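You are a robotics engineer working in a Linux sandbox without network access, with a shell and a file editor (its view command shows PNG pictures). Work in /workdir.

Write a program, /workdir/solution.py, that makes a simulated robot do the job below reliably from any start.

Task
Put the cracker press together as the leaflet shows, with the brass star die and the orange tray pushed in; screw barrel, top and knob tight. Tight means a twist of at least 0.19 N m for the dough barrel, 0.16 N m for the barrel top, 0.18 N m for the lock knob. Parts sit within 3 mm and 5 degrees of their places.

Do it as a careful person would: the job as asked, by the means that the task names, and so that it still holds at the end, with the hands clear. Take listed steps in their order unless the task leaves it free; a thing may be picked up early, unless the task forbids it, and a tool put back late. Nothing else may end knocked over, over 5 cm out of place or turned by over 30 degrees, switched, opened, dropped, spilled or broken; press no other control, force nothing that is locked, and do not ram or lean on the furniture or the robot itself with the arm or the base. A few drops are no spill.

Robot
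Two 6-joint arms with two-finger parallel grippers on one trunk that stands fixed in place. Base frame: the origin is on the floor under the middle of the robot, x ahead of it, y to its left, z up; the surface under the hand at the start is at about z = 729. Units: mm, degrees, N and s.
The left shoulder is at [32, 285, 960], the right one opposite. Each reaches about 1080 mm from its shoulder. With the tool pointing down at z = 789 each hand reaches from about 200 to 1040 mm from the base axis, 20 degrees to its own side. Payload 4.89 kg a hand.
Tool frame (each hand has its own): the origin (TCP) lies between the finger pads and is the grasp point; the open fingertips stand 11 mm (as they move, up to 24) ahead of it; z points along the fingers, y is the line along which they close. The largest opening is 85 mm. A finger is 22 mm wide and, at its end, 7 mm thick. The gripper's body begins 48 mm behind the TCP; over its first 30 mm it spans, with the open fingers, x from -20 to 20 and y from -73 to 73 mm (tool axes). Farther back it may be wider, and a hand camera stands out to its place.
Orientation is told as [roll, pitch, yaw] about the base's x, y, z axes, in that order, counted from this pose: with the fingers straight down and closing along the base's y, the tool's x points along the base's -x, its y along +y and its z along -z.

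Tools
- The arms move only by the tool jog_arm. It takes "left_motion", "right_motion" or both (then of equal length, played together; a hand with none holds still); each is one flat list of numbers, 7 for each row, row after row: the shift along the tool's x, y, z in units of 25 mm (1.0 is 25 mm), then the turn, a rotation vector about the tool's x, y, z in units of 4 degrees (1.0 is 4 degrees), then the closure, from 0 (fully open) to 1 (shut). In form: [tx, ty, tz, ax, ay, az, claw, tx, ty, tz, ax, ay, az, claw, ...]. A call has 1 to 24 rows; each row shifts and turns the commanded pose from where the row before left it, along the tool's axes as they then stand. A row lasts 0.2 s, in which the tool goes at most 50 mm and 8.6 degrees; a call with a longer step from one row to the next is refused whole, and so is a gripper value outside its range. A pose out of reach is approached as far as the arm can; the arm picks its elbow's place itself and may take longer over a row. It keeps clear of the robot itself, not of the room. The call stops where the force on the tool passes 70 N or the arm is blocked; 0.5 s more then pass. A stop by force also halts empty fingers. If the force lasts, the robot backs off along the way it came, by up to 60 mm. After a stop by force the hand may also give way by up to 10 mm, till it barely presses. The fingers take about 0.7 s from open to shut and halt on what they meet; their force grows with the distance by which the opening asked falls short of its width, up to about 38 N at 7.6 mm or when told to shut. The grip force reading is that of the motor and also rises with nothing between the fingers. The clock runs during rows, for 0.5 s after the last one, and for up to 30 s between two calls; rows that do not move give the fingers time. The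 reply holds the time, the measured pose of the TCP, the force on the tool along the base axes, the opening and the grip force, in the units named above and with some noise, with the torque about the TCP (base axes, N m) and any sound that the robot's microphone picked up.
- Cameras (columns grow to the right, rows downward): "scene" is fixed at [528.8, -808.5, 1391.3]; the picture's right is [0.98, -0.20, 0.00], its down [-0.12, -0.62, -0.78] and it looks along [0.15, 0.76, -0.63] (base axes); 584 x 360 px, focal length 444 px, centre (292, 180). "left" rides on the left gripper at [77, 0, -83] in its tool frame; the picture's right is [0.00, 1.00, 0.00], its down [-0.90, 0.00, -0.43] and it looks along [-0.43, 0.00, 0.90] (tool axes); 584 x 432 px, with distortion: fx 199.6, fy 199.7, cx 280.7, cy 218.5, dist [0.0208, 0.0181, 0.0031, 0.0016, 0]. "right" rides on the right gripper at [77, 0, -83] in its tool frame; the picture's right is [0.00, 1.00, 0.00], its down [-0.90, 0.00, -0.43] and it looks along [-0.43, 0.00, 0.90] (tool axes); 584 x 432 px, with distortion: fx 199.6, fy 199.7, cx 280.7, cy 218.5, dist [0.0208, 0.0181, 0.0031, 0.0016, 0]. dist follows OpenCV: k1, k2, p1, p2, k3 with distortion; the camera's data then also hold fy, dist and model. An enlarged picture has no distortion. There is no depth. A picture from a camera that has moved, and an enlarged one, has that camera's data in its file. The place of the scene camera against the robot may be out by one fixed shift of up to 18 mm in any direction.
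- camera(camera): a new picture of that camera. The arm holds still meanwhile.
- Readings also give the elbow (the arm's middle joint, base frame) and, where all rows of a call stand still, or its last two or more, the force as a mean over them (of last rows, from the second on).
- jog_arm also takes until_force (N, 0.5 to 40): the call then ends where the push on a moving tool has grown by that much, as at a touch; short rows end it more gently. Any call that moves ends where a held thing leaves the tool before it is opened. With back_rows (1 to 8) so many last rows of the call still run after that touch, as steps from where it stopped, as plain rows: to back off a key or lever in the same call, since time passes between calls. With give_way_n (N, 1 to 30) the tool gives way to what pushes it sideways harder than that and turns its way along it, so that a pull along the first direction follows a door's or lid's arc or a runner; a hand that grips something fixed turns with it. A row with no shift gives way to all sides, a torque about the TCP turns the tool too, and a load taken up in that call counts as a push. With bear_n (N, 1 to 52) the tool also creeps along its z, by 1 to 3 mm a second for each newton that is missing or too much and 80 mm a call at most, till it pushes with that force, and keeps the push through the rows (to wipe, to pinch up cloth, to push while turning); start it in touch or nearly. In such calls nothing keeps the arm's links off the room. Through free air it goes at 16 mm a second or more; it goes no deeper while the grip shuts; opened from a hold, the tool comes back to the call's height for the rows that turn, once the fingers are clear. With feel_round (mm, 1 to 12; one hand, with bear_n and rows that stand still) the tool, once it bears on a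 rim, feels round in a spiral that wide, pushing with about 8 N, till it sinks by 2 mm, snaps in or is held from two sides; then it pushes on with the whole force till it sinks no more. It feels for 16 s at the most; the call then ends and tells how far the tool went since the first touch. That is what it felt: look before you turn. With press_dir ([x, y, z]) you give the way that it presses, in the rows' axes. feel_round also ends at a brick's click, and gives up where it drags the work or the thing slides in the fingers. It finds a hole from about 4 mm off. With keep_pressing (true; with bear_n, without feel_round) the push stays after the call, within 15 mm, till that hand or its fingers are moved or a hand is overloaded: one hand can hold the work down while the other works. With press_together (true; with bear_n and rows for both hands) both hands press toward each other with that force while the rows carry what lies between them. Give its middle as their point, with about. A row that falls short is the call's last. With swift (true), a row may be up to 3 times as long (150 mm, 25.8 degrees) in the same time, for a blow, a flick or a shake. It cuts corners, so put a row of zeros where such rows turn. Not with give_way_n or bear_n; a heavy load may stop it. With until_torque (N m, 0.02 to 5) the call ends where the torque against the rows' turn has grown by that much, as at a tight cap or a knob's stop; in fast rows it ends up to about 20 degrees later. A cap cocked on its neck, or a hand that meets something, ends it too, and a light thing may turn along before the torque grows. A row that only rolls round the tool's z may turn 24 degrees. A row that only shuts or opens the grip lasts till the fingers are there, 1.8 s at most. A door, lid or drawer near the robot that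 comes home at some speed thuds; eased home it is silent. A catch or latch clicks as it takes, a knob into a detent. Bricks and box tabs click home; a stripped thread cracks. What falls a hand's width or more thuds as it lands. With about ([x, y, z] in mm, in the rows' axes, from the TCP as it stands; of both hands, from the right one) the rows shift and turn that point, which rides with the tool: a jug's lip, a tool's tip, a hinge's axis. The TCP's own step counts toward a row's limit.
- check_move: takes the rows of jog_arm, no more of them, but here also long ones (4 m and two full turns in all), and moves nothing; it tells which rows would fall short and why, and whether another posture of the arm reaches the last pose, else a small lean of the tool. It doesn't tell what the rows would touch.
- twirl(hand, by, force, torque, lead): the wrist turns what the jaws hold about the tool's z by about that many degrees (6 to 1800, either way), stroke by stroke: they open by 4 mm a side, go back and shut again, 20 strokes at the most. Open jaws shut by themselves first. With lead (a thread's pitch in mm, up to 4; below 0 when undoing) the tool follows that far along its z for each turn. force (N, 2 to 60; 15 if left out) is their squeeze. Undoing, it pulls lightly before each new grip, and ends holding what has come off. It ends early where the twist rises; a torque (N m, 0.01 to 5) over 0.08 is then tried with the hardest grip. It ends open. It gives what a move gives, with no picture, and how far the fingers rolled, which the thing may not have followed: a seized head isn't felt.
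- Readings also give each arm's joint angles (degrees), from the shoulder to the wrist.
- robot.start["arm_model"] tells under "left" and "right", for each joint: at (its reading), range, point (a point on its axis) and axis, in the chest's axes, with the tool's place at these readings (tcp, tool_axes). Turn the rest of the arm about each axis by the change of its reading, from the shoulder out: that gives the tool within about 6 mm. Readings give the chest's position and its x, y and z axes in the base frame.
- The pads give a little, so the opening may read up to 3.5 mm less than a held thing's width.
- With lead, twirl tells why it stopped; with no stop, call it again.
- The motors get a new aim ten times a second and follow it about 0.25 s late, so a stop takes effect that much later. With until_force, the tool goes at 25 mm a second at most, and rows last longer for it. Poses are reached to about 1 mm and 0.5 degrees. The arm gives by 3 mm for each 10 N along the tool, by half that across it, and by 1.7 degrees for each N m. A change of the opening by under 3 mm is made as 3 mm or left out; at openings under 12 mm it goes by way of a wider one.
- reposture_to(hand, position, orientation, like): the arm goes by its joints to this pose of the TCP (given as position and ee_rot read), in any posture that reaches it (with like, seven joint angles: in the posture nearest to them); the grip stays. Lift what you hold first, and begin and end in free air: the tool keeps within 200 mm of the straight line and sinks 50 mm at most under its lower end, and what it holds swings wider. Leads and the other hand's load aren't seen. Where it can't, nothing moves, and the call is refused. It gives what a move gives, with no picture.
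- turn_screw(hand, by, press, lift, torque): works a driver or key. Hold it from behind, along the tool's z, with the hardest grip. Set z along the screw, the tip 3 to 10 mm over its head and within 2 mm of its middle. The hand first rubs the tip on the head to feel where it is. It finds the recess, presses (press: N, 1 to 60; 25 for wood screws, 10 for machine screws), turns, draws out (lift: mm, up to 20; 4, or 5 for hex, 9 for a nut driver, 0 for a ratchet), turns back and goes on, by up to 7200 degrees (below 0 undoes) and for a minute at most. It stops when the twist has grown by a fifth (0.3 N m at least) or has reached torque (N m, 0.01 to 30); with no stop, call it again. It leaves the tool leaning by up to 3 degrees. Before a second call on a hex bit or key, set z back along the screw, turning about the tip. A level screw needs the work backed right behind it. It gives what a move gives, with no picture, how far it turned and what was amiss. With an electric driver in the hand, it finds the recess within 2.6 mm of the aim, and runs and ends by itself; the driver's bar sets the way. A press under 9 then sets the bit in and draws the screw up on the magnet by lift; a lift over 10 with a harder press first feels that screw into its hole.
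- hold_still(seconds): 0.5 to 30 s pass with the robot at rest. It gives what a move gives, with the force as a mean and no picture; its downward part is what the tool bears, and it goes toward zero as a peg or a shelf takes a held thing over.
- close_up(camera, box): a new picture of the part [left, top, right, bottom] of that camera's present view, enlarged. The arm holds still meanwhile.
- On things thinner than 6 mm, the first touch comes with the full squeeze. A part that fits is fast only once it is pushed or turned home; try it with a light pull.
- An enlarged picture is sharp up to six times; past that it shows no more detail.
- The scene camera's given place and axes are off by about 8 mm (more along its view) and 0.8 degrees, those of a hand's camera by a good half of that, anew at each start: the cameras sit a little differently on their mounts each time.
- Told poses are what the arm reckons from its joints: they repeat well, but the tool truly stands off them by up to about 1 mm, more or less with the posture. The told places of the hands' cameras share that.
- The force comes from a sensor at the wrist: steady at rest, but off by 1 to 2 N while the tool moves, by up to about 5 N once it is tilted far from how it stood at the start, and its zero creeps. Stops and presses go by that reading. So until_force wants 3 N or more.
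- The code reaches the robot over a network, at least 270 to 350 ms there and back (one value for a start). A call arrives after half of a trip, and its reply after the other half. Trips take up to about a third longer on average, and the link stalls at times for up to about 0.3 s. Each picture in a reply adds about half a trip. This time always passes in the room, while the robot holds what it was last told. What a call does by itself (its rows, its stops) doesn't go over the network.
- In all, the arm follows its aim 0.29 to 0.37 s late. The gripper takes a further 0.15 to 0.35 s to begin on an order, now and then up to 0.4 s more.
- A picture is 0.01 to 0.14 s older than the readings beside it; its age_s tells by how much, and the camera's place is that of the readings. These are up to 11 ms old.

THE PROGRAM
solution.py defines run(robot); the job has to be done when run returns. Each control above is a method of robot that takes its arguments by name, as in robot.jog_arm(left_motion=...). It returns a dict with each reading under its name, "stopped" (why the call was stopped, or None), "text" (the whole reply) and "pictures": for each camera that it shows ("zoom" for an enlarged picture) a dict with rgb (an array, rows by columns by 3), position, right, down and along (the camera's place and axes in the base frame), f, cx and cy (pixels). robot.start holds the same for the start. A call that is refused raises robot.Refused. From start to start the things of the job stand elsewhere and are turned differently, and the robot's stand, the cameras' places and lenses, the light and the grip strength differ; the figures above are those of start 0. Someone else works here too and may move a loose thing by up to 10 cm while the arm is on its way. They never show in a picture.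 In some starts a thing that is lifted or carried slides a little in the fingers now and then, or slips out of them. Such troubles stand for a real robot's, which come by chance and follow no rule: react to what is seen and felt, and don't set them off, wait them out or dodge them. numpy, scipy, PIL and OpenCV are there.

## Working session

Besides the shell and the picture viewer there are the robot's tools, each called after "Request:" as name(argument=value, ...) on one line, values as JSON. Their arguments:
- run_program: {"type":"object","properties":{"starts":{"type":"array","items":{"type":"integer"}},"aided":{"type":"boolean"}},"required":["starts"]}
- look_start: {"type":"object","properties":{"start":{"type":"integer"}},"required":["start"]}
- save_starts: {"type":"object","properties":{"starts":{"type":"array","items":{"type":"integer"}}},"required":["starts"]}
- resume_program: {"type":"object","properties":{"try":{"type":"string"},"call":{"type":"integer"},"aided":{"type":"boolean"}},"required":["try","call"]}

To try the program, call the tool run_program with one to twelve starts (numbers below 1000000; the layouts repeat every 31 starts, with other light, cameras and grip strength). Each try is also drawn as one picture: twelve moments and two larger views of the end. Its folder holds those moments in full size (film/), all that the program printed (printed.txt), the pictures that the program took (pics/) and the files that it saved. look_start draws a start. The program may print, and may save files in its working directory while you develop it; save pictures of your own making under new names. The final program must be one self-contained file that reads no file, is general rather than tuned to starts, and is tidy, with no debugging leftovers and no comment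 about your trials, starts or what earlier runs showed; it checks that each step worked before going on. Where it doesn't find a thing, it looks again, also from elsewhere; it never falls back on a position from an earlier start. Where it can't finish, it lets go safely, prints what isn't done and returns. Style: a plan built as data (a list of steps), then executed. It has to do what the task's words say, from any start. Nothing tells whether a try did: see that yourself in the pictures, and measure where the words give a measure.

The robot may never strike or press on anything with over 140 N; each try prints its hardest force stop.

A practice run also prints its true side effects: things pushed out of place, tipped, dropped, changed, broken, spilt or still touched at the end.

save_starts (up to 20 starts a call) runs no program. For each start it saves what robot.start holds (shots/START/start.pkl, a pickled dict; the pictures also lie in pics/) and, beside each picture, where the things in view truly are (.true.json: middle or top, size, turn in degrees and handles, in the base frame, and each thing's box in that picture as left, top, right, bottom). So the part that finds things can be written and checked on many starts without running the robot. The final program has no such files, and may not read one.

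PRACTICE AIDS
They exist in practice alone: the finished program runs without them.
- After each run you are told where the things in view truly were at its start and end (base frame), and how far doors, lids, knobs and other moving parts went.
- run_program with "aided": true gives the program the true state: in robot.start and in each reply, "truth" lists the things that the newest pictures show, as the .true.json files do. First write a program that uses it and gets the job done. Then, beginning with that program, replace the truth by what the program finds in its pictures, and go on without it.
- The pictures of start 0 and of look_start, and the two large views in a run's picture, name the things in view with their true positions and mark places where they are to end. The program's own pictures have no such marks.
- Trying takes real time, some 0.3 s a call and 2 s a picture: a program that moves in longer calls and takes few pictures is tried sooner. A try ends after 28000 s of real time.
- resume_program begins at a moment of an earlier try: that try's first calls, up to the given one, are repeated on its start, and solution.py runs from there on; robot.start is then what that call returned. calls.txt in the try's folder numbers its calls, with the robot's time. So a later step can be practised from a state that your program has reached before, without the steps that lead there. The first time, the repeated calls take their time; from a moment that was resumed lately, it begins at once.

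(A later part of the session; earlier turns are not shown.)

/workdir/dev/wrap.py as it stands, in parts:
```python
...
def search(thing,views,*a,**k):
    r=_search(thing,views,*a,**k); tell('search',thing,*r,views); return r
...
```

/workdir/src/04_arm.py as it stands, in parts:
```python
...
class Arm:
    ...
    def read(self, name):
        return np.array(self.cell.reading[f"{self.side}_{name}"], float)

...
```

Request:
run_program(starts=[217,218,219,220,221,222], aided=true)

```text
start 217: the program ran to its end; ended at 1821 s after 692 calls; force stops 0; side effects: none; picture: runs/054_start217/film.png
truly, at the start (base frame, mm): press stand middle [869.0, -90.0, 781.0], turned -174.0 degrees; catch tray middle [896.0, 174.0, 752.0], turned 172.0 degrees; star die middle [814.0, 128.0, 749.0], turned 93.0 degrees; plunger middle [716.0, 64.0, 808.0], turned 79.0 degrees; plunger handle middle [583.0, -343.0, 748.0], turned 64.0 degrees; dough barrel middle [969.0, -214.0, 760.0], turned -131.0 degrees; barrel top middle [786.0, -337.0, 754.0], turned 152.0 degrees; lock knob middle [651.0, -308.0, 751.0], turned 147.0 degrees; ribbon die middle [732.0, 178.0, 749.0], turned -62.0 degrees; press parts board middle [747.0, -311.0, 739.0], turned -102.0 degrees; press parts board middle [824.0, 138.0, 739.0], turned -87.0 degrees
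truly, at the end (base frame, mm): press stand middle [816.0, -91.0, 781.0], turned 170.0 degrees; catch tray middle [816.0, -92.0, 756.0], turned 171.0 degrees; star die middle [813.0, -111.0, 829.0], turned 111.0 degrees; plunger middle [813.0, -110.0, 901.0], turned -11.0 degrees; plunger handle middle [813.0, -110.0, 948.0], turned 171.0 degrees; dough barrel middle [813.0, -111.0, 866.0], turned 124.0 degrees; barrel top middle [813.0, -111.0, 915.0], turned -175.0 degrees; lock knob middle [813.0, -110.0, 964.0], turned -86.0 degrees
truly, parts that move: brown mailer left inner wall turns from 90 (shut) to 0 (open) degrees: 0 at the start, 0 to 0 on the way, 0 at the end; brown mailer left wall top turns from 90 (shut) to 0 (open) degrees: 0 at the start, 0 to 0 on the way, 0 at the end; brown mailer left back ear turns from 90 (shut) to 0 (open) degrees: 0 at the start, 0 to 0 on the way, 0 at the end; brown mailer left outer wall turns from 90 (shut) to 0 (open) degrees: 0 at the start, 0 to 0 on the way, 0 at the end; brown mailer left lid wing turns from 90 (shut) to 0 (open) degrees: 0 at the start, 0 to 0 on the way, 0 at the end; brown mailer left front ear turns from 90 (shut) to 0 (open) degrees: -0 at the start, -0 to -0 on the way, -0 at the end; brown mailer back wall turns from 90 (shut) to 0 (open) degrees: -0 at the start, -0 to -0 on the way, -0 at the end; brown mailer lid turns from 90 (shut) to 0 (open) degrees: -0 at the start, -0 to -0 on the way, -0 at the end
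set the top on the barrel: the top is no longer where it was
The press is assembled.

start 218: the program ran to its end; ended at 2239 s after 882 calls; force stops 0; side effects: none; picture: runs/054_start218/film.png
truly, at the start (base frame, mm): press stand middle [917.0, 95.0, 778.0], turned 97.0 degrees; catch tray middle [903.0, 424.0, 749.0], turned -140.0 degrees; star die middle [927.0, 224.0, 738.0], turned 23.0 degrees; plunger middle [783.0, 300.0, 805.0], turned 82.0 degrees; plunger handle middle [695.0, -6.0, 746.0], turned 82.0 degrees; dough barrel middle [889.0, -215.0, 762.0], turned -96.0 degrees; barrel top middle [730.0, -144.0, 751.0], turned -122.0 degrees; lock knob middle [909.0, -96.0, 748.0], turned -22.0 degrees; brown mailer left inner wall middle [812.0, -426.0, 733.0], turned to 0.0 degrees (shut 90.0, open 0.0); ribbon die middle [717.0, 422.0, 746.0], turned -73.0 degrees; brown mailer left front ear middle [730.0, -494.0, 733.0], turned to -0.0 degrees (shut 90.0, open 0.0); brown mailer left wall top middle [814.0, -455.0, 733.0], turned to 0.0 degrees (shut 90.0, open 0.0); press parts board middle [802.0, -116.0, 736.0], turned -88.0 degrees; press parts board middle [799.0, 365.0, 736.0], turned -98.0 degrees; brown mailer left outer wall middle [816.0, -485.0, 733.0], turned to 0.0 degrees (shut 90.0, open 0.0); brown mailer left back ear middle [903.0, -481.0, 733.0], turned to 0.0 degrees (shut 90.0, open 0.0)
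truly, at the end (base frame, mm): press stand middle [787.0, 140.0, 778.0], turned 149.0 degrees; catch tray middle [786.0, 140.0, 753.0], turned 150.0 degrees; star die middle [777.0, 122.0, 826.0], turned -91.0 degrees; plunger middle [777.0, 123.0, 898.0], turned -30.0 degrees; plunger handle middle [777.0, 123.0, 945.0], turned 151.0 degrees; dough barrel middle [777.0, 123.0, 863.0], turned -162.0 degrees; barrel top middle [777.0, 123.0, 912.0], turned -86.0 degrees; lock knob middle [777.0, 123.0, 961.0], turned 115.0 degrees; ribbon die middle [717.0, 422.0, 746.0], turned -73.0 degrees
truly, parts that move: brown mailer left inner wall turns from 90 (shut) to 0 (open) degrees: 0 at the start, 0 to 0 on the way, 0 at the end; brown mailer left front ear turns from 90 (shut) to 0 (open) degrees: -0 at the start, -0 to -0 on the way, -0 at the end; brown mailer left wall top turns from 90 (shut) to 0 (open) degrees: 0 at the start, 0 to 0 on the way, 0 at the end; brown mailer left outer wall turns from 90 (shut) to 0 (open) degrees: 0 at the start, 0 to 0 on the way, 0 at the end; brown mailer left back ear turns from 90 (shut) to 0 (open) degrees: 0 at the start, 0 to 0 on the way, 0 at the end; brown mailer left lid wing turns from 90 (shut) to 0 (open) degrees: 0 at the start, 0 to 0 on the way, 0 at the end; brown mailer back wall turns from 90 (shut) to 0 (open) degrees: -0 at the start, -0 to -0 on the way, -0 at the end
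screw the knob tight: the knob does not get tight
The press is assembled.

start 219: the program ran to its end; ended at 1980 s after 728 calls; force stops 0; side effects: none; picture: runs/054_start219/film.png
truly, at the start (base frame, mm): press stand middle [888.0, -52.0, 777.0], turned 89.0 degrees; catch tray middle [838.0, 278.0, 748.0], turned -44.0 degrees; star die middle [848.0, 141.0, 745.0], turned 36.0 degrees; plunger middle [1006.0, 199.0, 765.0], turned 149.0 degrees; plunger handle middle [694.0, -184.0, 747.0], turned 21.0 degrees; dough barrel middle [763.0, -299.0, 764.0], turned 173.0 degrees; barrel top middle [630.0, -322.0, 750.0], turned 54.0 degrees; lock knob middle [893.0, -236.0, 743.0], turned 113.0 degrees; press parts board middle [735.0, -264.0, 735.0], turned -103.0 degrees; ribbon die middle [708.0, 282.0, 745.0], turned -83.0 degrees; press parts board middle [779.0, 212.0, 735.0], turned -108.0 degrees; brown mailer left inner wall middle [661.0, -547.0, 732.0], turned to 0.0 degrees (shut 90.0, open 0.0); brown mailer left wall top middle [658.0, -576.0, 732.0], turned to 0.0 degrees (shut 90.0, open 0.0); brown mailer left outer wall middle [654.0, -606.0, 732.0], turned to 0.0 degrees (shut 90.0, open 0.0); brown mailer left front ear middle [568.0, -598.0, 732.0], turned to -0.0 degrees (shut 90.0, open 0.0)
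truly, at the end (base frame, mm): press stand middle [695.0, -46.0, 777.0], turned 82.0 degrees; catch tray middle [694.0, -47.0, 752.0], turned -98.0 degrees; star die middle [676.0, -44.0, 825.0], turned 22.0 degrees; plunger middle [675.0, -43.0, 897.0], turned -101.0 degrees; plunger handle middle [675.0, -43.0, 944.0], turned 80.0 degrees; dough barrel middle [675.0, -43.0, 862.0], turned -121.0 degrees; barrel top middle [675.0, -43.0, 911.0], turned 0.0 degrees; lock knob middle [675.0, -43.0, 960.0], turned 95.0 degrees; ribbon die middle [708.0, 282.0, 745.0], turned -83.0 degrees
truly, parts that move: brown mailer left inner wall turns from 90 (shut) to 0 (open) degrees: 0 at the start, 0 to 0 on the way, 0 at the end; brown mailer left wall top turns from 90 (shut) to 0 (open) degrees: 0 at the start, 0 to 0 on the way, 0 at the end; brown mailer left outer wall turns from 90 (shut) to 0 (open) degrees: 0 at the start, 0 to 0 on the way, 0 at the end; brown mailer left front ear turns from 90 (shut) to 0 (open) degrees: -0 at the start, -0 to -0 on the way, -0 at the end; brown mailer left back ear turns from 90 (shut) to 0 (open) degrees: 0 at the start, 0 to 0 on the way, 0 at the end; brown mailer left lid wing turns from 90 (shut) to 0 (open) degrees: 0 at the start, 0 to 0 on the way, 0 at the end; brown mailer back wall turns from 90 (shut) to 0 (open) degrees: -0 at the start, -0 to -0 on the way, -0 at the end; brown mailer front wall turns from 90 (shut) to 0 (open) degrees: 0 at the start, 0 to 0 on the way, 0 at the end
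slide the tray in: the stand is no longer where it was
The press is assembled.

start 220: the program ran to its end; ended at 1631 s after 698 calls; force stops 0; side effects: press knob on the floor; picture: runs/054_start220/film.png
truly, at the start (base frame, mm): press stand middle [828.0, 33.0, 784.0], turned -9.0 degrees; catch tray middle [852.0, 342.0, 755.0], turned 155.0 degrees; star die middle [736.0, 241.0, 752.0], turned -99.0 degrees; plunger middle [822.0, 193.0, 811.0], turned 101.0 degrees; plunger handle middle [605.0, -295.0, 754.0], turned 60.0 degrees; dough barrel middle [876.0, -252.0, 767.0], turned -118.0 degrees; barrel top middle [612.0, -168.0, 757.0], turned -108.0 degrees; lock knob middle [791.0, -304.0, 754.0], turned -9.0 degrees; ribbon die middle [676.0, 313.0, 752.0], turned -68.0 degrees; press parts board middle [764.0, 264.0, 742.0], turned -93.0 degrees; press parts board middle [726.0, -237.0, 742.0], turned -87.0 degrees; brown mailer left inner wall middle [695.0, -507.0, 739.0], turned to 0.0 degrees (shut 90.0, open 0.0); brown mailer left wall top middle [696.0, -536.0, 739.0], turned to 0.0 degrees (shut 90.0, open 0.0); brown mailer left front ear middle [609.0, -570.0, 739.0], turned to -0.0 degrees (shut 90.0, open 0.0); brown mailer left outer wall middle [696.0, -566.0, 739.0], turned to 0.0 degrees (shut 90.0, open 0.0)
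truly, at the end (base frame, mm): press stand middle [810.0, 50.0, 784.0], turned -11.0 degrees; catch tray middle [809.0, 51.0, 759.0], turned -11.0 degrees; star die middle [814.0, 69.0, 832.0], turned -128.0 degrees; plunger middle [813.0, 69.0, 904.0], turned 139.0 degrees; plunger handle middle [813.0, 69.0, 951.0], turned 49.0 degrees; dough barrel middle [814.0, 69.0, 869.0], turned 157.0 degrees; barrel top middle [814.0, 69.0, 918.0], turned -109.0 degrees; lock knob middle [-280.0, 1595.0, 22.0], turned -30.0 degrees; brown mailer left inner wall middle [695.0, -507.0, 739.0], turned to 0.0 degrees (shut 90.0, open 0.0); brown mailer left wall top middle [696.0, -536.0, 739.0], turned to 0.0 degrees (shut 90.0, open 0.0); brown mailer left front ear middle [609.0, -570.0, 739.0], turned to -0.0 degrees (shut 90.0, open 0.0); brown mailer left outer wall middle [696.0, -566.0, 739.0], turned to 0.0 degrees (shut 90.0, open 0.0); brown mailer left back ear middle [782.0, -569.0, 739.0], turned to 0.0 degrees (shut 90.0, open 0.0); ribbon die middle [676.0, 313.0, 752.0], turned -68.0 degrees; brown mailer front wall middle [609.0, -692.0, 739.0], turned to 0.0 degrees (shut 90.0, open 0.0); brown mailer middle [697.0, -691.0, 739.0], turned -90.0 degrees
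truly, parts that move: brown mailer left inner wall turns from 90 (shut) to 0 (open) degrees: 0 at the start, 0 to 0 on the way, 0 at the end; brown mailer left wall top turns from 90 (shut) to 0 (open) degrees: 0 at the start, 0 to 0 on the way, 0 at the end; brown mailer left front ear turns from 90 (shut) to 0 (open) degrees: -0 at the start, -0 to -0 on the way, -0 at the end; brown mailer left outer wall turns from 90 (shut) to 0 (open) degrees: 0 at the start, 0 to 0 on the way, 0 at the end; brown mailer left lid wing turns from 90 (shut) to 0 (open) degrees: 0 at the start, 0 to 0 on the way, 0 at the end; brown mailer left back ear turns from 90 (shut) to 0 (open) degrees: 0 at the start, 0 to 0 on the way, 0 at the end; brown mailer front wall turns from 90 (shut) to 0 (open) degrees: 0 at the start, 0 to 0 on the way, 0 at the end; brown mailer back wall turns from 90 (shut) to 0 (open) degrees: -0 at the start, -0 to -0 on the way, -0 at the end
set the knob on the stud: the knob slipped out of the fingers
set the knob on the stud: the knob is not to be found
set the knob on the stud: the knob is not to be found
set the knob on the stud: the knob is not to be found
set the knob on the stud: the knob is not to be found
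ABORT

start 221: the program ran to its end; ended at 1655 s after 626 calls; force stops 0; side effects: none; picture: runs/054_start221/film.png
truly, at the start (base frame, mm): press stand middle [838.0, 83.0, 771.0], turned -69.0 degrees; catch tray middle [870.0, 397.0, 742.0], turned 118.0 degrees; star die middle [645.0, 236.0, 740.0], turned 64.0 degrees; plunger middle [753.0, 402.0, 799.0], turned -121.0 degrees; plunger handle middle [662.0, -54.0, 741.0], turned 164.0 degrees; dough barrel middle [748.0, -255.0, 755.0], turned -83.0 degrees; barrel top middle [666.0, -192.0, 744.0], turned 8.0 degrees; lock knob middle [833.0, -242.0, 742.0], turned 94.0 degrees; ribbon die middle [673.0, 354.0, 740.0], turned -62.0 degrees; press parts board middle [765.0, 315.0, 729.0], turned -87.0 degrees; brown mailer left inner wall middle [741.0, -461.0, 727.0], turned to 0.0 degrees (shut 90.0, open 0.0); brown mailer left wall top middle [743.0, -490.0, 727.0], turned to 0.0 degrees (shut 90.0, open 0.0); press parts board middle [779.0, -148.0, 729.0], turned -90.0 degrees; brown mailer left outer wall middle [744.0, -520.0, 727.0], turned to 0.0 degrees (shut 90.0, open 0.0); brown mailer left front ear middle [658.0, -527.0, 727.0], turned to -0.0 degrees (shut 90.0, open 0.0); brown mailer left back ear middle [831.0, -518.0, 727.0], turned to 0.0 degrees (shut 90.0, open 0.0)
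truly, at the end (base frame, mm): press stand middle [802.0, 84.0, 771.0], turned -66.0 degrees; catch tray middle [803.0, 84.0, 746.0], turned -67.0 degrees; star die middle [821.0, 92.0, 820.0], turned -6.0 degrees; plunger middle [820.0, 92.0, 892.0], turned -66.0 degrees; plunger handle middle [820.0, 92.0, 938.0], turned -67.0 degrees; dough barrel middle [821.0, 92.0, 856.0], turned 173.0 degrees; barrel top middle [821.0, 92.0, 905.0], turned 46.0 degrees; lock knob middle [820.0, 92.0, 955.0], turned -34.0 degrees; ribbon die middle [673.0, 354.0, 740.0], turned -62.0 degrees
truly, parts that move: brown mailer left inner wall turns from 90 (shut) to 0 (open) degrees: 0 at the start, 0 to 0 on the way, 0 at the end; brown mailer left wall top turns from 90 (shut) to 0 (open) degrees: 0 at the start, 0 to 0 on the way, 0 at the end; brown mailer left outer wall turns from 90 (shut) to 0 (open) degrees: 0 at the start, 0 to 0 on the way, 0 at the end; brown mailer left front ear turns from 90 (shut) to 0 (open) degrees: -0 at the start, -0 to -0 on the way, -0 at the end; brown mailer left back ear turns from 90 (shut) to 0 (open) degrees: 0 at the start, 0 to 0 on the way, 0 at the end; brown mailer left lid wing turns from 90 (shut) to 0 (open) degrees: 0 at the start, 0 to 0 on the way, 0 at the end; brown mailer lid turns from 90 (shut) to 0 (open) degrees: -0 at the start, -0 to -0 on the way, -0 at the end; brown mailer back wall turns from 90 (shut) to 0 (open) degrees: -0 at the start, -0 to -0 on the way, -0 at the end
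The press is assembled.

start 222: the program ran to its end; ended at 1715 s after 643 calls; force stops 0; side effects: none; picture: runs/054_start222/film.png
truly, at the start (base frame, mm): press stand middle [800.0, -126.0, 785.0], turned 13.0 degrees; catch tray middle [840.0, 196.0, 755.0], turned -92.0 degrees; star die middle [667.0, 19.0, 753.0], turned 49.0 degrees; plunger middle [895.0, 13.0, 812.0], turned 101.0 degrees; plunger handle middle [628.0, -206.0, 753.0], turned 112.0 degrees; dough barrel middle [580.0, -371.0, 768.0], turned -135.0 degrees; barrel top middle [831.0, -270.0, 758.0], turned 88.0 degrees; lock knob middle [598.0, -303.0, 755.0], turned -120.0 degrees; ribbon die middle [694.0, 156.0, 753.0], turned -74.0 degrees; press parts board middle [776.0, 98.0, 743.0], turned -99.0 degrees; press parts board middle [728.0, -329.0, 743.0], turned -97.0 degrees; brown mailer left inner wall middle [651.0, -638.0, 740.0], turned to 0.0 degrees (shut 90.0, open 0.0)
truly, at the end (base frame, mm): press stand middle [713.0, -103.0, 785.0], turned 13.0 degrees; catch tray middle [713.0, -103.0, 760.0], turned 13.0 degrees; star die middle [709.0, -83.0, 833.0], turned -107.0 degrees; plunger middle [708.0, -84.0, 905.0], turned -171.0 degrees; plunger handle middle [708.0, -84.0, 952.0], turned -167.0 degrees; dough barrel middle [709.0, -84.0, 870.0], turned -103.0 degrees; barrel top middle [709.0, -84.0, 919.0], turned 33.0 degrees; lock knob middle [708.0, -84.0, 968.0], turned -87.0 degrees
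truly, parts that move: brown mailer left inner wall turns from 90 (shut) to 0 (open) degrees: 0 at the start, 0 to 0 on the way, 0 at the end; brown mailer left wall top turns from 90 (shut) to 0 (open) degrees: 0 at the start, 0 to 0 on the way, 0 at the end; brown mailer left front ear turns from 90 (shut) to 0 (open) degrees: -0 at the start, -0 to -0 on the way, -0 at the end; brown mailer left outer wall turns from 90 (shut) to 0 (open) degrees: 0 at the start, 0 to 0 on the way, 0 at the end; brown mailer left back ear turns from 90 (shut) to 0 (open) degrees: 0 at the start, 0 to 0 on the way, 0 at the end; brown mailer front wall turns from 90 (shut) to 0 (open) degrees: 0 at the start, 0 to 0 on the way, 0 at the end; brown mailer left lid wing turns from 90 (shut) to 0 (open) degrees: 0 at the start, 0 to 0 on the way, 0 at the end
The press is assembled.
```

```bash
cd /workdir && cat tmp/sim1.txt; W=165 bash dev/lg 054_start220 10 | grep -v 'stand\|let_go\|pin_down' | head -9; W=120 bash dev/lg 054_start218 11 | grep 'twist\|!!\|spin\|lift' | awk '/!!/{print;next} {for(i=1;i<NF;i++) if($i=="Tz") t=$(i+1); split($4,a,"."); if(a[1]!=p) printf "\n%s %s z%s:",$1,a[1],$8; p=a[1]; printf " %s",t}' | cut -c1-700
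```

```text
348 FAIL lay the star die in the ring | shove ('star die', 0, 971, (17, 'leaflet')) x9; there is no way to get at the star die x9
383 ok | shove ('handle', 7, 1007, (0, 'right board'))
390 ok | shove ('handle', 0, 999, (44, 'stand'))
1 of 120 failed; cpu 17.2 53.0
== 10 set the knob on the stud 430 cpu 46
 #136 take knob q 0.51 [790.5 -304.3 16.8] tilt 0.0 yaw -1.7 err [-0.5 -0.3 0.9] tilt 0 yaw -9.0
 #137 take knob q 0.63 [790.5 -304.2 16.5] tilt 0.0 yaw -1.7 err [-0.5 -0.2 0.6] tilt 0 yaw -9.0
446 1150s r reach_for.glide 14 [792. -307.7 37.] [-0.1 -15.2 118.2] F [0.8 -0.4 1.9] Tz 0.06 w 40.5 5 
447 1152s r clasp.grip 1 [791.6 -307.7 35.9] [-0.1 -15.2 118.2] F [0.7 0. 2.1] Tz 0.07 w 27.6 19.2 
448 1155s r pick_up.glide 12 [792.2 -308.6 87.1] [-0.1 -15.2 118.2] F [0.6 -0.3 1.2] Tz 0.05 w 27.6 
449 1158s r insert.travel 24 [791.6 -307.7 249.2] [-0.1 -15.1 118.2] F [0.4 -0.1 1.3] Tz 0.04 w 18.4 heard: thud  9 : the held thing left the tool
!! the knob slipped out of the fingers
 #144 search knob q 0.05 [875.6 -167.7 12.] tilt 6.1 yaw 79.0 err [1155.6 -1762.7 728.2] tilt 90 yaw -30.0

554 __init__ z293.9]: -0.05
560 regrip z249.1]: -0.02
562 lift z250.7]: -0.03
563 turn_handle z251.1]: -0.04
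582 __init__ z293.9]: -0.05
592 regrip z249.]: -0.04
594 run_down z246.6]: 0.0
598 regrip z245.5]: -0.06
600 run_down z244.7]: -0.06
601 <genexpr> z244.7]: -0.04 -0.04 0.03
607 regrip z248.6]: -0.07
609 lift z250.2]: -0.06
610 lock_knob z250.7]: -0.09 -0.05 -0.05
617 regrip z248.5]: -0.1
619 draw_up z248.6]: -0.08 -0.04 -0.03 -0.04 -0.04 -0.01 -0.05 -0.03 -0.04 -0.03 -0.03 -0.03 -0.04 -0.05 -0.02 -0.02 -0.03 -0.04 -0.01 -0.03
642 regrip z248.3]: -0.07
644 draw_up z248.4]: 0.0 -0.02 -0.03 -0.03 -0.03 -0.03 0.01 -0.01 0.0 -0.02 0.0 -0.02 -0.03 -0.01 -0.01 -0.03 -0.03 -0.01 0.01 -0.01
667 regrip z248.7]: -0.03
669 draw_up z248.7]: -0.01 -0.02 -0.03 -0.04 -0.05 -0.02 -0.03 -0.03 -0.01 -0.01 -0.04 -0.02 -0.05 -0.03 -0.03 -0.01 -0.02 -0.04 -0.03 0.0
692 regrip z248.7]: -0.05
694 draw_up z248.7]: -0.02 -0.06 0.0 -0.05 -0.04 -0.03 -0.02 -0.03 0.0 -0.03 -0.01 -0.02 0.0 -0.03 -0.01 -0.03 -0.02 -0.02 -0.03 -0.02!! the knob does not get tight

737 __init__ z293.7]: -0.05
747 regrip z249.]: -0.04
749 run_down z247.]: -0.02
753 regrip z246.3]: -0.05
755 run_down z245.1]: -0.01
759 regrip z246.7]: -0.05
761 run_down z244.]: -0.04
762 <genexpr> z244.1]: -0.05 0.0 -0.02 0.04
769 regrip z249.5]: -0.07
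771 lift z250.9]: -0.06
772 lock_knob z251.4]: -0.08 -0.05 -0.02 -0.04
780 regrip z249.1]: -0.04
782 draw_up z249.2]: 0.11 0.15 0.13 0.09 -0.04 0.19 0.18 0.13 -0.04 0.06 0.06 0.06 0.1 0.1 0.13 0.14 0.15 0.14 0.17 0.2
805 regrip z248.9]: -0.05
807 draw_up z249.2]: 0.14 0.2 0.23 0.26 0.25 0.23 0.16 0.0 0.2 0.25 0.16 0.0 0.17 0.25 0.13 -0.01 0.18 0.24 0.15 0.0
```

```bash
cd /workdir && cat > dev/slips.py <<'E'
import glob,re,collections
out=collections.defaultdict(list); n=0; moved=collections.Counter()
for f in sorted(glob.glob('runs/*/log.txt')):
    T=open(f).read()
    if '== 10 set the knob' in T and '== 0 survey' in T and 'INJECT' not in T: n+=1
    L=T.split('\n')
    for i,l in enumerate(L):
        if l.startswith('!! the stand is no longer'): moved[L[i-1].split()[1]]+=1
        m=re.match(r'!! the (.*) slipped',l)
        if not m: continue
        v=lambda s:[float(x) for x in re.search(r'\[(.*?)\]',s).group(1).split()]
        try: p=v(L[i-1])
        except: continue
        nxt=next((x for x in L[i:] if re.search(r'#\d+ take '+m.group(1),x)),None)
        d=round(((v(nxt)[0]-p[0])**2+(v(nxt)[1]-p[1])**2)**.5) if nxt else 'LOST'+f[5:8]
        out[m.group(1)].append((round(p[2]),d))
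print(n,moved)
for k,v in out.items(): print(k,sorted(v,key=lambda a:a[0]))
E
python dev/slips.py
```

```text
31 Counter({'take': 5, 'anchor_views': 2})
tray [(44, 59), (56, 42), (58, 39), (65, 41), (74, 41), (78, 40), (96, 41), (150, 28), (150, 90), (150, 44), (150, 73), (209, 33), (220, 41), (220, 33)]
barrel [(79, 6), (87, 56), (88, 10), (89, 3), (89, 22), (157, 'LOST030'), (157, 'LOST040'), (167, 313), (193, 18), (194, 16), (199, 72), (220, 30), (220, 'LOST040')]
plunger [(129, 26), (150, 16), (201, 51), (216, 44), (267, 28), (270, 66), (281, 34), (360, 93)]
star die [(57, 4), (61, 0), (73, 3), (74, 16), (74, 10), (78, 2), (81, 1), (84, 1), (88, 7), (91, 111), (152, 30), (154, 21), (154, 77), (158, 16), (158, 38), (159, 16), (159, 29), (160, 84)]
handle [(73, 4), (75, 1), (85, 4), (86, 5), (150, 54), (150, 40), (156, 20), (193, 53), (236, 2), (253, 112), (290, 179), (311, 22)]
top [(58, 0), (93, 70), (161, 64), (210, 31), (213, 9), (215, 19), (256, 'LOST040'), (290, 65), (290, 13)]
knob [(81, 103), (88, 19), (150, 'LOST049'), (150, 88), (180, 207), (183, 179), (184, 27), (205, 45), (249, 'LOST054'), (290, 556)]
```

View /workdir/tmp/sim/348.png

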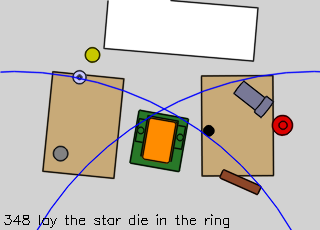

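Request:
run_program(starts=[223,224,225,226,228,229], aided=true)

```text
start 223: the program ran to its end; ended at 1536 s after 660 calls; force stops 0; side effects: press knob on the floor; picture: runs/055_start223/film.png
truly, at the start (base frame, mm): press stand middle [806.0, -87.0, 785.0], turned -86.0 degrees; catch tray middle [913.0, 239.0, 754.0], turned 68.0 degrees; star die middle [616.0, 122.0, 752.0], turned 53.0 degrees; plunger middle [911.0, 149.0, 813.0], turned 105.0 degrees; plunger handle middle [582.0, -344.0, 755.0], turned 178.0 degrees; dough barrel middle [725.0, -274.0, 773.0], turned 48.0 degrees; barrel top middle [839.0, -355.0, 757.0], turned 22.0 degrees; lock knob middle [673.0, -392.0, 756.0], turned -96.0 degrees; press parts board middle [702.0, -303.0, 743.0], turned -101.0 degrees; brown mailer left inner wall middle [651.0, -590.0, 741.0], turned to 0.0 degrees (shut 90.0, open 0.0); brown mailer left wall top middle [648.0, -619.0, 741.0], turned to 0.0 degrees (shut 90.0, open 0.0); ribbon die middle [704.0, 229.0, 754.0], turned -81.0 degrees; brown mailer left front ear middle [558.0, -643.0, 741.0], turned to -0.0 degrees (shut 90.0, open 0.0); brown mailer left outer wall middle [645.0, -649.0, 741.0], turned to 0.0 degrees (shut 90.0, open 0.0); press parts board middle [778.0, 160.0, 743.0], turned -106.0 degrees
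truly, at the end (base frame, mm): press stand middle [806.0, -87.0, 785.0], turned -86.0 degrees; catch tray middle [807.0, -87.0, 760.0], turned 95.0 degrees; star die middle [826.0, -86.0, 834.0], turned -26.0 degrees; plunger middle [826.0, -85.0, 906.0], turned 78.0 degrees; plunger handle middle [827.0, -85.0, 952.0], turned -12.0 degrees; dough barrel middle [826.0, -85.0, 870.0], turned -126.0 degrees; barrel top middle [826.0, -85.0, 919.0], turned 57.0 degrees; lock knob middle [-539.0, 21.0, 18.0], turned 163.0 degrees; brown mailer left inner wall middle [651.0, -590.0, 741.0], turned to 0.0 degrees (shut 90.0, open 0.0); brown mailer left wall top middle [648.0, -619.0, 741.0], turned to 0.0 degrees (shut 90.0, open 0.0); press parts board middle [702.0, -303.0, 743.0], turned -101.0 degrees; brown mailer left outer wall middle [645.0, -649.0, 741.0], turned to 0.0 degrees (shut 90.0, open 0.0); brown mailer left front ear middle [558.0, -643.0, 741.0], turned to -0.0 degrees (shut 90.0, open 0.0); brown mailer left back ear middle [731.0, -660.0, 741.0], turned to 0.0 degrees (shut 90.0, open 0.0); ribbon die middle [704.0, 229.0, 754.0], turned -81.0 degrees; brown mailer left lid wing middle [819.0, -685.0, 741.0], turned to 0.0 degrees (shut 90.0, open 0.0)
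truly, parts that move: brown mailer left inner wall turns from 90 (shut) to 0 (open) degrees: 0 at the start, 0 to 0 on the way, 0 at the end; brown mailer left wall top turns from 90 (shut) to 0 (open) degrees: 0 at the start, 0 to 0 on the way, 0 at the end; brown mailer left front ear turns from 90 (shut) to 0 (open) degrees: -0 at the start, -0 to -0 on the way, -0 at the end; brown mailer left outer wall turns from 90 (shut) to 0 (open) degrees: 0 at the start, 0 to 0 on the way, 0 at the end; brown mailer left back ear turns from 90 (shut) to 0 (open) degrees: 0 at the start, 0 to 0 on the way, 0 at the end; brown mailer left lid wing turns from 90 (shut) to 0 (open) degrees: 0 at the start, 0 to 0 on the way, 0 at the end; brown mailer lid turns from 90 (shut) to 0 (open) degrees: -0 at the start, -0 to -0 on the way, -0 at the end; brown mailer front wall turns from 90 (shut) to 0 (open) degrees: 0 at the start, 0 to 0 on the way, 0 at the end
set the knob on the stud: the knob slipped out of the fingers
set the knob on the stud: the knob is not to be found
set the knob on the stud: the knob is not to be found
set the knob on the stud: the knob is not to be found
set the knob on the stud: the knob is not to be found
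ABORT

start 224: the program ran to its end; ended at 1786 s after 667 calls; force stops 0; side effects: none; picture: runs/055_start224/film.png
truly, at the start (base frame, mm): press stand middle [889.0, -59.0, 781.0], turned -90.0 degrees; catch tray middle [905.0, 258.0, 752.0], turned -47.0 degrees; star die middle [719.0, 89.0, 746.0], turned -30.0 degrees; plunger middle [976.0, 146.0, 808.0], turned -48.0 degrees; plunger handle middle [905.0, -215.0, 751.0], turned -146.0 degrees; dough barrel middle [733.0, -148.0, 761.0], turned 85.0 degrees; barrel top middle [930.0, -331.0, 754.0], turned 80.0 degrees; lock knob middle [712.0, -296.0, 751.0], turned -50.0 degrees; ribbon die middle [769.0, 215.0, 749.0], turned -59.0 degrees; press parts board middle [837.0, -295.0, 739.0], turned -95.0 degrees; brown mailer left inner wall middle [816.0, -591.0, 736.0], turned to 0.0 degrees (shut 90.0, open 0.0); brown mailer left front ear middle [728.0, -652.0, 736.0], turned to -0.0 degrees (shut 90.0, open 0.0); brown mailer left wall top middle [815.0, -621.0, 736.0], turned to 0.0 degrees (shut 90.0, open 0.0); brown mailer left outer wall middle [815.0, -651.0, 736.0], turned to 0.0 degrees (shut 90.0, open 0.0); press parts board middle [864.0, 180.0, 739.0], turned -84.0 degrees
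truly, at the end (base frame, mm): press stand middle [770.0, -33.0, 781.0], turned -109.0 degrees; catch tray middle [771.0, -34.0, 756.0], turned -109.0 degrees; star die middle [789.0, -40.0, 829.0], turned -109.0 degrees; plunger middle [788.0, -40.0, 901.0], turned 160.0 degrees; plunger handle middle [788.0, -40.0, 948.0], turned 71.0 degrees; dough barrel middle [789.0, -40.0, 866.0], turned 138.0 degrees; barrel top middle [789.0, -40.0, 915.0], turned 85.0 degrees; lock knob middle [788.0, -40.0, 964.0], turned 26.0 degrees
truly, parts that move: brown mailer left inner wall turns from 90 (shut) to 0 (open) degrees: 0 at the start, 0 to 0 on the way, 0 at the end; brown mailer left front ear turns from 90 (shut) to 0 (open) degrees: -0 at the start, -0 to -0 on the way, -0 at the end; brown mailer left wall top turns from 90 (shut) to 0 (open) degrees: 0 at the start, 0 to 0 on the way, 0 at the end; brown mailer left outer wall turns from 90 (shut) to 0 (open) degrees: 0 at the start, 0 to 0 on the way, 0 at the end; brown mailer left back ear turns from 90 (shut) to 0 (open) degrees: 0 at the start, 0 to 0 on the way, 0 at the end; brown mailer left lid wing turns from 90 (shut) to 0 (open) degrees: 0 at the start, 0 to 0 on the way, 0 at the end; brown mailer back wall turns from 90 (shut) to 0 (open) degrees: -0 at the start, -0 to -0 on the way, -0 at the end
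put the plunger in the barrel: the plunger has slid in the fingers
put the handle on the shank: the handle slipped out of the fingers
The press is assembled.

start 225: the program ran to its end; ended at 732 s after 349 calls; force stops 0; side effects: none; picture: runs/055_start225/film.png
truly, at the start (base frame, mm): press stand middle [837.0, 236.0, 780.0], turned -169.0 degrees; catch tray middle [721.0, 505.0, 751.0], turned -105.0 degrees; star die middle [835.0, 452.0, 748.0], turned -178.0 degrees; plunger middle [646.0, 222.0, 746.0], turned 1.0 degrees; plunger handle middle [744.0, 46.0, 750.0], turned 16.0 degrees; dough barrel middle [922.0, 14.0, 764.0], turned 41.0 degrees; barrel top middle [630.0, 100.0, 750.0], turned -87.0 degrees; lock knob middle [695.0, -97.0, 751.0], turned -39.0 degrees; ribbon die middle [599.0, 458.0, 749.0], turned -58.0 degrees; press parts board middle [694.0, 425.0, 738.0], turned -83.0 degrees; press parts board middle [775.0, 10.0, 738.0], turned -80.0 degrees
truly, at the end (base frame, mm): press stand middle [837.0, 236.0, 780.0], turned -169.0 degrees; catch tray middle [838.0, 235.0, 755.0], turned 12.0 degrees; star die middle [1181.0, 627.0, 754.0], turned -152.0 degrees; plunger middle [646.0, 222.0, 746.0], turned 1.0 degrees; plunger handle middle [744.0, 46.0, 750.0], turned 16.0 degrees; dough barrel middle [922.0, 14.0, 764.0], turned 41.0 degrees; barrel top middle [630.0, 100.0, 750.0], turned -87.0 degrees; lock knob middle [695.0, -97.0, 751.0], turned -39.0 degrees; brown mailer front wall middle [701.0, -504.0, 736.0], turned to 0.0 degrees (shut 90.0, open 0.0); brown mailer left front ear middle [688.0, -383.0, 736.0], turned to -0.0 degrees (shut 90.0, open 0.0); brown mailer middle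 [788.0, -494.0, 736.0], turned -83.0 degrees; brown mailer left outer wall middle [774.0, -370.0, 736.0], turned to 0.0 degrees (shut 90.0, open 0.0); ribbon die middle [599.0, 458.0, 749.0], turned -58.0 degrees; brown mailer left wall top middle [771.0, -341.0, 736.0], turned to 0.0 degrees (shut 90.0, open 0.0); brown mailer right front ear middle [716.0, -626.0, 736.0], turned to -0.0 degrees (shut 90.0, open 0.0); brown mailer left inner wall middle [767.0, -311.0, 736.0], turned to 0.0 degrees (shut 90.0, open 0.0)
truly, parts that move: brown mailer left front ear turns from 90 (shut) to 0 (open) degrees: -0 at the start, -0 to -0 on the way, -0 at the end; brown mailer left inner wall turns from 90 (shut) to 0 (open) degrees: 0 at the start, 0 to 0 on the way, 0 at the end; brown mailer left wall top turns from 90 (shut) to 0 (open) degrees: 0 at the start, 0 to 0 on the way, 0 at the end; brown mailer left outer wall turns from 90 (shut) to 0 (open) degrees: 0 at the start, 0 to 0 on the way, 0 at the end; brown mailer front wall turns from 90 (shut) to 0 (open) degrees: 0 at the start, 0 to 0 on the way, 0 at the end; brown mailer left back ear turns from 90 (shut) to 0 (open) degrees: 0 at the start, 0 to 0 on the way, 0 at the end; brown mailer left lid wing turns from 90 (shut) to 0 (open) degrees: 0 at the start, 0 to 0 on the way, 0 at the end; brown mailer right front ear turns from 90 (shut) to 0 (open) degrees: -0 at the start, -0 to -0 on the way, -0 at the end
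lay the star die in the ring: the star die slipped out of the fingers
lay the star die in the ring: the star die is not to be found
lay the star die in the ring: the star die is not to be found
lay the star die in the ring: the star die is not to be found
lay the star die in the ring: the star die is not to be found
ABORT

start 226: the program ran to its end; ended at 1700 s after 650 calls; force stops 0; side effects: none; picture: runs/055_start226/film.png
truly, at the start (base frame, mm): press stand middle [734.0, -44.0, 771.0], turned -100.0 degrees; catch tray middle [859.0, 290.0, 742.0], turned -153.0 degrees; star die middle [731.0, 166.0, 740.0], turned 158.0 degrees; plunger middle [849.0, 161.0, 799.0], turned -176.0 degrees; plunger handle middle [697.0, -249.0, 741.0], turned -51.0 degrees; dough barrel middle [887.0, -174.0, 755.0], turned -164.0 degrees; barrel top middle [809.0, -271.0, 744.0], turned 56.0 degrees; lock knob middle [735.0, -346.0, 742.0], turned -65.0 degrees; ribbon die middle [741.0, 237.0, 740.0], turned -65.0 degrees; press parts board middle [831.0, 192.0, 729.0], turned -90.0 degrees; press parts board middle [812.0, -252.0, 729.0], turned -94.0 degrees; brown mailer left inner wall middle [755.0, -562.0, 727.0], turned to 0.0 degrees (shut 90.0, open 0.0)
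truly, at the end (base frame, mm): press stand middle [734.0, -44.0, 771.0], turned -100.0 degrees; catch tray middle [735.0, -44.0, 746.0], turned 80.0 degrees; star die middle [754.0, -48.0, 820.0], turned -41.0 degrees; plunger middle [754.0, -48.0, 892.0], turned -102.0 degrees; plunger handle middle [753.0, -48.0, 938.0], turned -102.0 degrees; dough barrel middle [754.0, -48.0, 856.0], turned -117.0 degrees; barrel top middle [754.0, -48.0, 905.0], turned -13.0 degrees; lock knob middle [754.0, -48.0, 955.0], turned 113.0 degrees
truly, parts that move: brown mailer left inner wall turns from 90 (shut) to 0 (open) degrees: 0 at the start, 0 to 0 on the way, 0 at the end; brown mailer left lid wing turns from 90 (shut) to 0 (open) degrees: 0 at the start, 0 to 0 on the way, 0 at the end; brown mailer left back ear turns from 90 (shut) to 0 (open) degrees: 0 at the start, 0 to 0 on the way, 0 at the end; brown mailer left wall top turns from 90 (shut) to 0 (open) degrees: 0 at the start, 0 to 0 on the way, 0 at the end; brown mailer left outer wall turns from 90 (shut) to 0 (open) degrees: 0 at the start, 0 to 0 on the way, 0 at the end; brown mailer left front ear turns from 90 (shut) to 0 (open) degrees: -0 at the start, -0 to -0 on the way, -0 at the end; brown mailer front wall turns from 90 (shut) to 0 (open) degrees: 0 at the start, 0 to 0 on the way, 0 at the end
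The press is assembled.

start 228: the program ran to its end; ended at 2178 s after 813 calls; force stops 0; side effects: none; picture: runs/055_start228/film.png
truly, at the start (base frame, mm): press stand middle [846.0, 122.0, 771.0], turned -57.0 degrees; catch tray middle [795.0, 453.0, 742.0], turned -82.0 degrees; star die middle [806.0, 281.0, 740.0], turned 33.0 degrees; plunger middle [973.0, 384.0, 737.0], turned -75.0 degrees; plunger handle middle [670.0, -134.0, 741.0], turned -22.0 degrees; dough barrel middle [861.0, -160.0, 758.0], turned 175.0 degrees; barrel top middle [785.0, -46.0, 744.0], turned -76.0 degrees; lock knob middle [690.0, -213.0, 738.0], turned -33.0 degrees; ribbon die middle [651.0, 385.0, 740.0], turned -58.0 degrees; press parts board middle [746.0, 352.0, 729.0], turned -83.0 degrees; press parts board middle [777.0, -98.0, 729.0], turned -86.0 degrees
truly, at the end (base frame, mm): press stand middle [829.0, 131.0, 771.0], turned -55.0 degrees; catch tray middle [830.0, 131.0, 746.0], turned 125.0 degrees; star die middle [846.0, 142.0, 820.0], turned 5.0 degrees; plunger middle [846.0, 142.0, 892.0], turned 33.0 degrees; plunger handle middle [847.0, 142.0, 938.0], turned -55.0 degrees; dough barrel middle [846.0, 142.0, 856.0], turned -151.0 degrees; barrel top middle [846.0, 142.0, 905.0], turned -111.0 degrees; lock knob middle [846.0, 142.0, 955.0], turned -2.0 degrees; ribbon die middle [651.0, 385.0, 740.0], turned -58.0 degrees; brown mailer left front ear middle [664.0, -483.0, 727.0], turned to -0.0 degrees (shut 90.0, open 0.0)
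truly, parts that move: brown mailer left front ear turns from 90 (shut) to 0 (open) degrees: -0 at the start, -0 to -0 on the way, -0 at the end; brown mailer left inner wall turns from 90 (shut) to 0 (open) degrees: 0 at the start, 0 to 0 on the way, 0 at the end; brown mailer left wall top turns from 90 (shut) to 0 (open) degrees: 0 at the start, 0 to 0 on the way, 0 at the end; brown mailer left outer wall turns from 90 (shut) to 0 (open) degrees: 0 at the start, 0 to 0 on the way, 0 at the end; brown mailer left back ear turns from 90 (shut) to 0 (open) degrees: 0 at the start, 0 to 0 on the way, 0 at the end; brown mailer left lid wing turns from 90 (shut) to 0 (open) degrees: 0 at the start, 0 to 0 on the way, 0 at the end
put the plunger in the barrel: the plunger slipped out of the fingers
put the plunger in the barrel: the plunger slipped out of the fingers
put the plunger in the barrel: the plunger slipped out of the fingers
put the handle on the shank: the handle slipped out of the fingers
The press is assembled.

start 229: the program ran to its end; ended at 1799 s after 690 calls; force stops 0; side effects: none; picture: runs/055_start229/film.png
truly, at the start (base frame, mm): press stand middle [860.0, 200.0, 780.0], turned 3.0 degrees; catch tray middle [866.0, 521.0, 751.0], turned 29.0 degrees; star die middle [866.0, 361.0, 749.0], turned 128.0 degrees; plunger middle [783.0, 352.0, 808.0], turned -152.0 degrees; plunger handle middle [689.0, 25.0, 750.0], turned 63.0 degrees; dough barrel middle [868.0, -61.0, 768.0], turned -24.0 degrees; barrel top middle [771.0, -146.0, 751.0], turned 113.0 degrees; lock knob middle [621.0, -86.0, 747.0], turned 126.0 degrees; ribbon die middle [670.0, 473.0, 749.0], turned -65.0 degrees; press parts board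 middle [771.0, -35.0, 738.0], turned -94.0 degrees; brown mailer left inner wall middle [752.0, -346.0, 736.0], turned to 0.0 degrees (shut 90.0, open 0.0); brown mailer left wall top middle [754.0, -376.0, 736.0], turned to 0.0 degrees (shut 90.0, open 0.0); press parts board middle [760.0, 428.0, 738.0], turned -90.0 degrees; brown mailer left front ear middle [671.0, -416.0, 736.0], turned to -0.0 degrees (shut 90.0, open 0.0); brown mailer left outer wall middle [757.0, -405.0, 736.0], turned to 0.0 degrees (shut 90.0, open 0.0); brown mailer left back ear middle [844.0, -400.0, 736.0], turned to 0.0 degrees (shut 90.0, open 0.0)
truly, at the end (base frame, mm): press stand middle [860.0, 200.0, 780.0], turned 3.0 degrees; catch tray middle [859.0, 200.0, 755.0], turned -177.0 degrees; star die middle [860.0, 219.0, 829.0], turned -177.0 degrees; plunger middle [860.0, 219.0, 901.0], turned -87.0 degrees; plunger handle middle [860.0, 219.0, 947.0], turned 4.0 degrees; dough barrel middle [859.0, 220.0, 865.0], turned 140.0 degrees; barrel top middle [859.0, 220.0, 914.0], turned 152.0 degrees; lock knob middle [860.0, 219.0, 964.0], turned 14.0 degrees; brown mailer left front ear middle [671.0, -416.0, 736.0], turned to -0.0 degrees (shut 90.0, open 0.0); ribbon die middle [670.0, 473.0, 749.0], turned -65.0 degrees
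truly, parts that move: brown mailer left inner wall turns from 90 (shut) to 0 (open) degrees: 0 at the start, 0 to 0 on the way, 0 at the end; brown mailer left wall top turns from 90 (shut) to 0 (open) degrees: 0 at the start, 0 to 0 on the way, 0 at the end; brown mailer left front ear turns from 90 (shut) to 0 (open) degrees: -0 at the start, -0 to -0 on the way, -0 at the end; brown mailer left outer wall turns from 90 (shut) to 0 (open) degrees: 0 at the start, 0 to 0 on the way, 0 at the end; brown mailer left back ear turns from 90 (shut) to 0 (open) degrees: 0 at the start, 0 to 0 on the way, 0 at the end; brown mailer front wall turns from 90 (shut) to 0 (open) degrees: 0 at the start, 0 to 0 on the way, 0 at the end; brown mailer left lid wing turns from 90 (shut) to 0 (open) degrees: 0 at the start, 0 to 0 on the way, 0 at the end; brown mailer lid turns from 90 (shut) to 0 (open) degrees: -0 at the start, -0 to -0 on the way, -0 at the end
The press is assembled.
```

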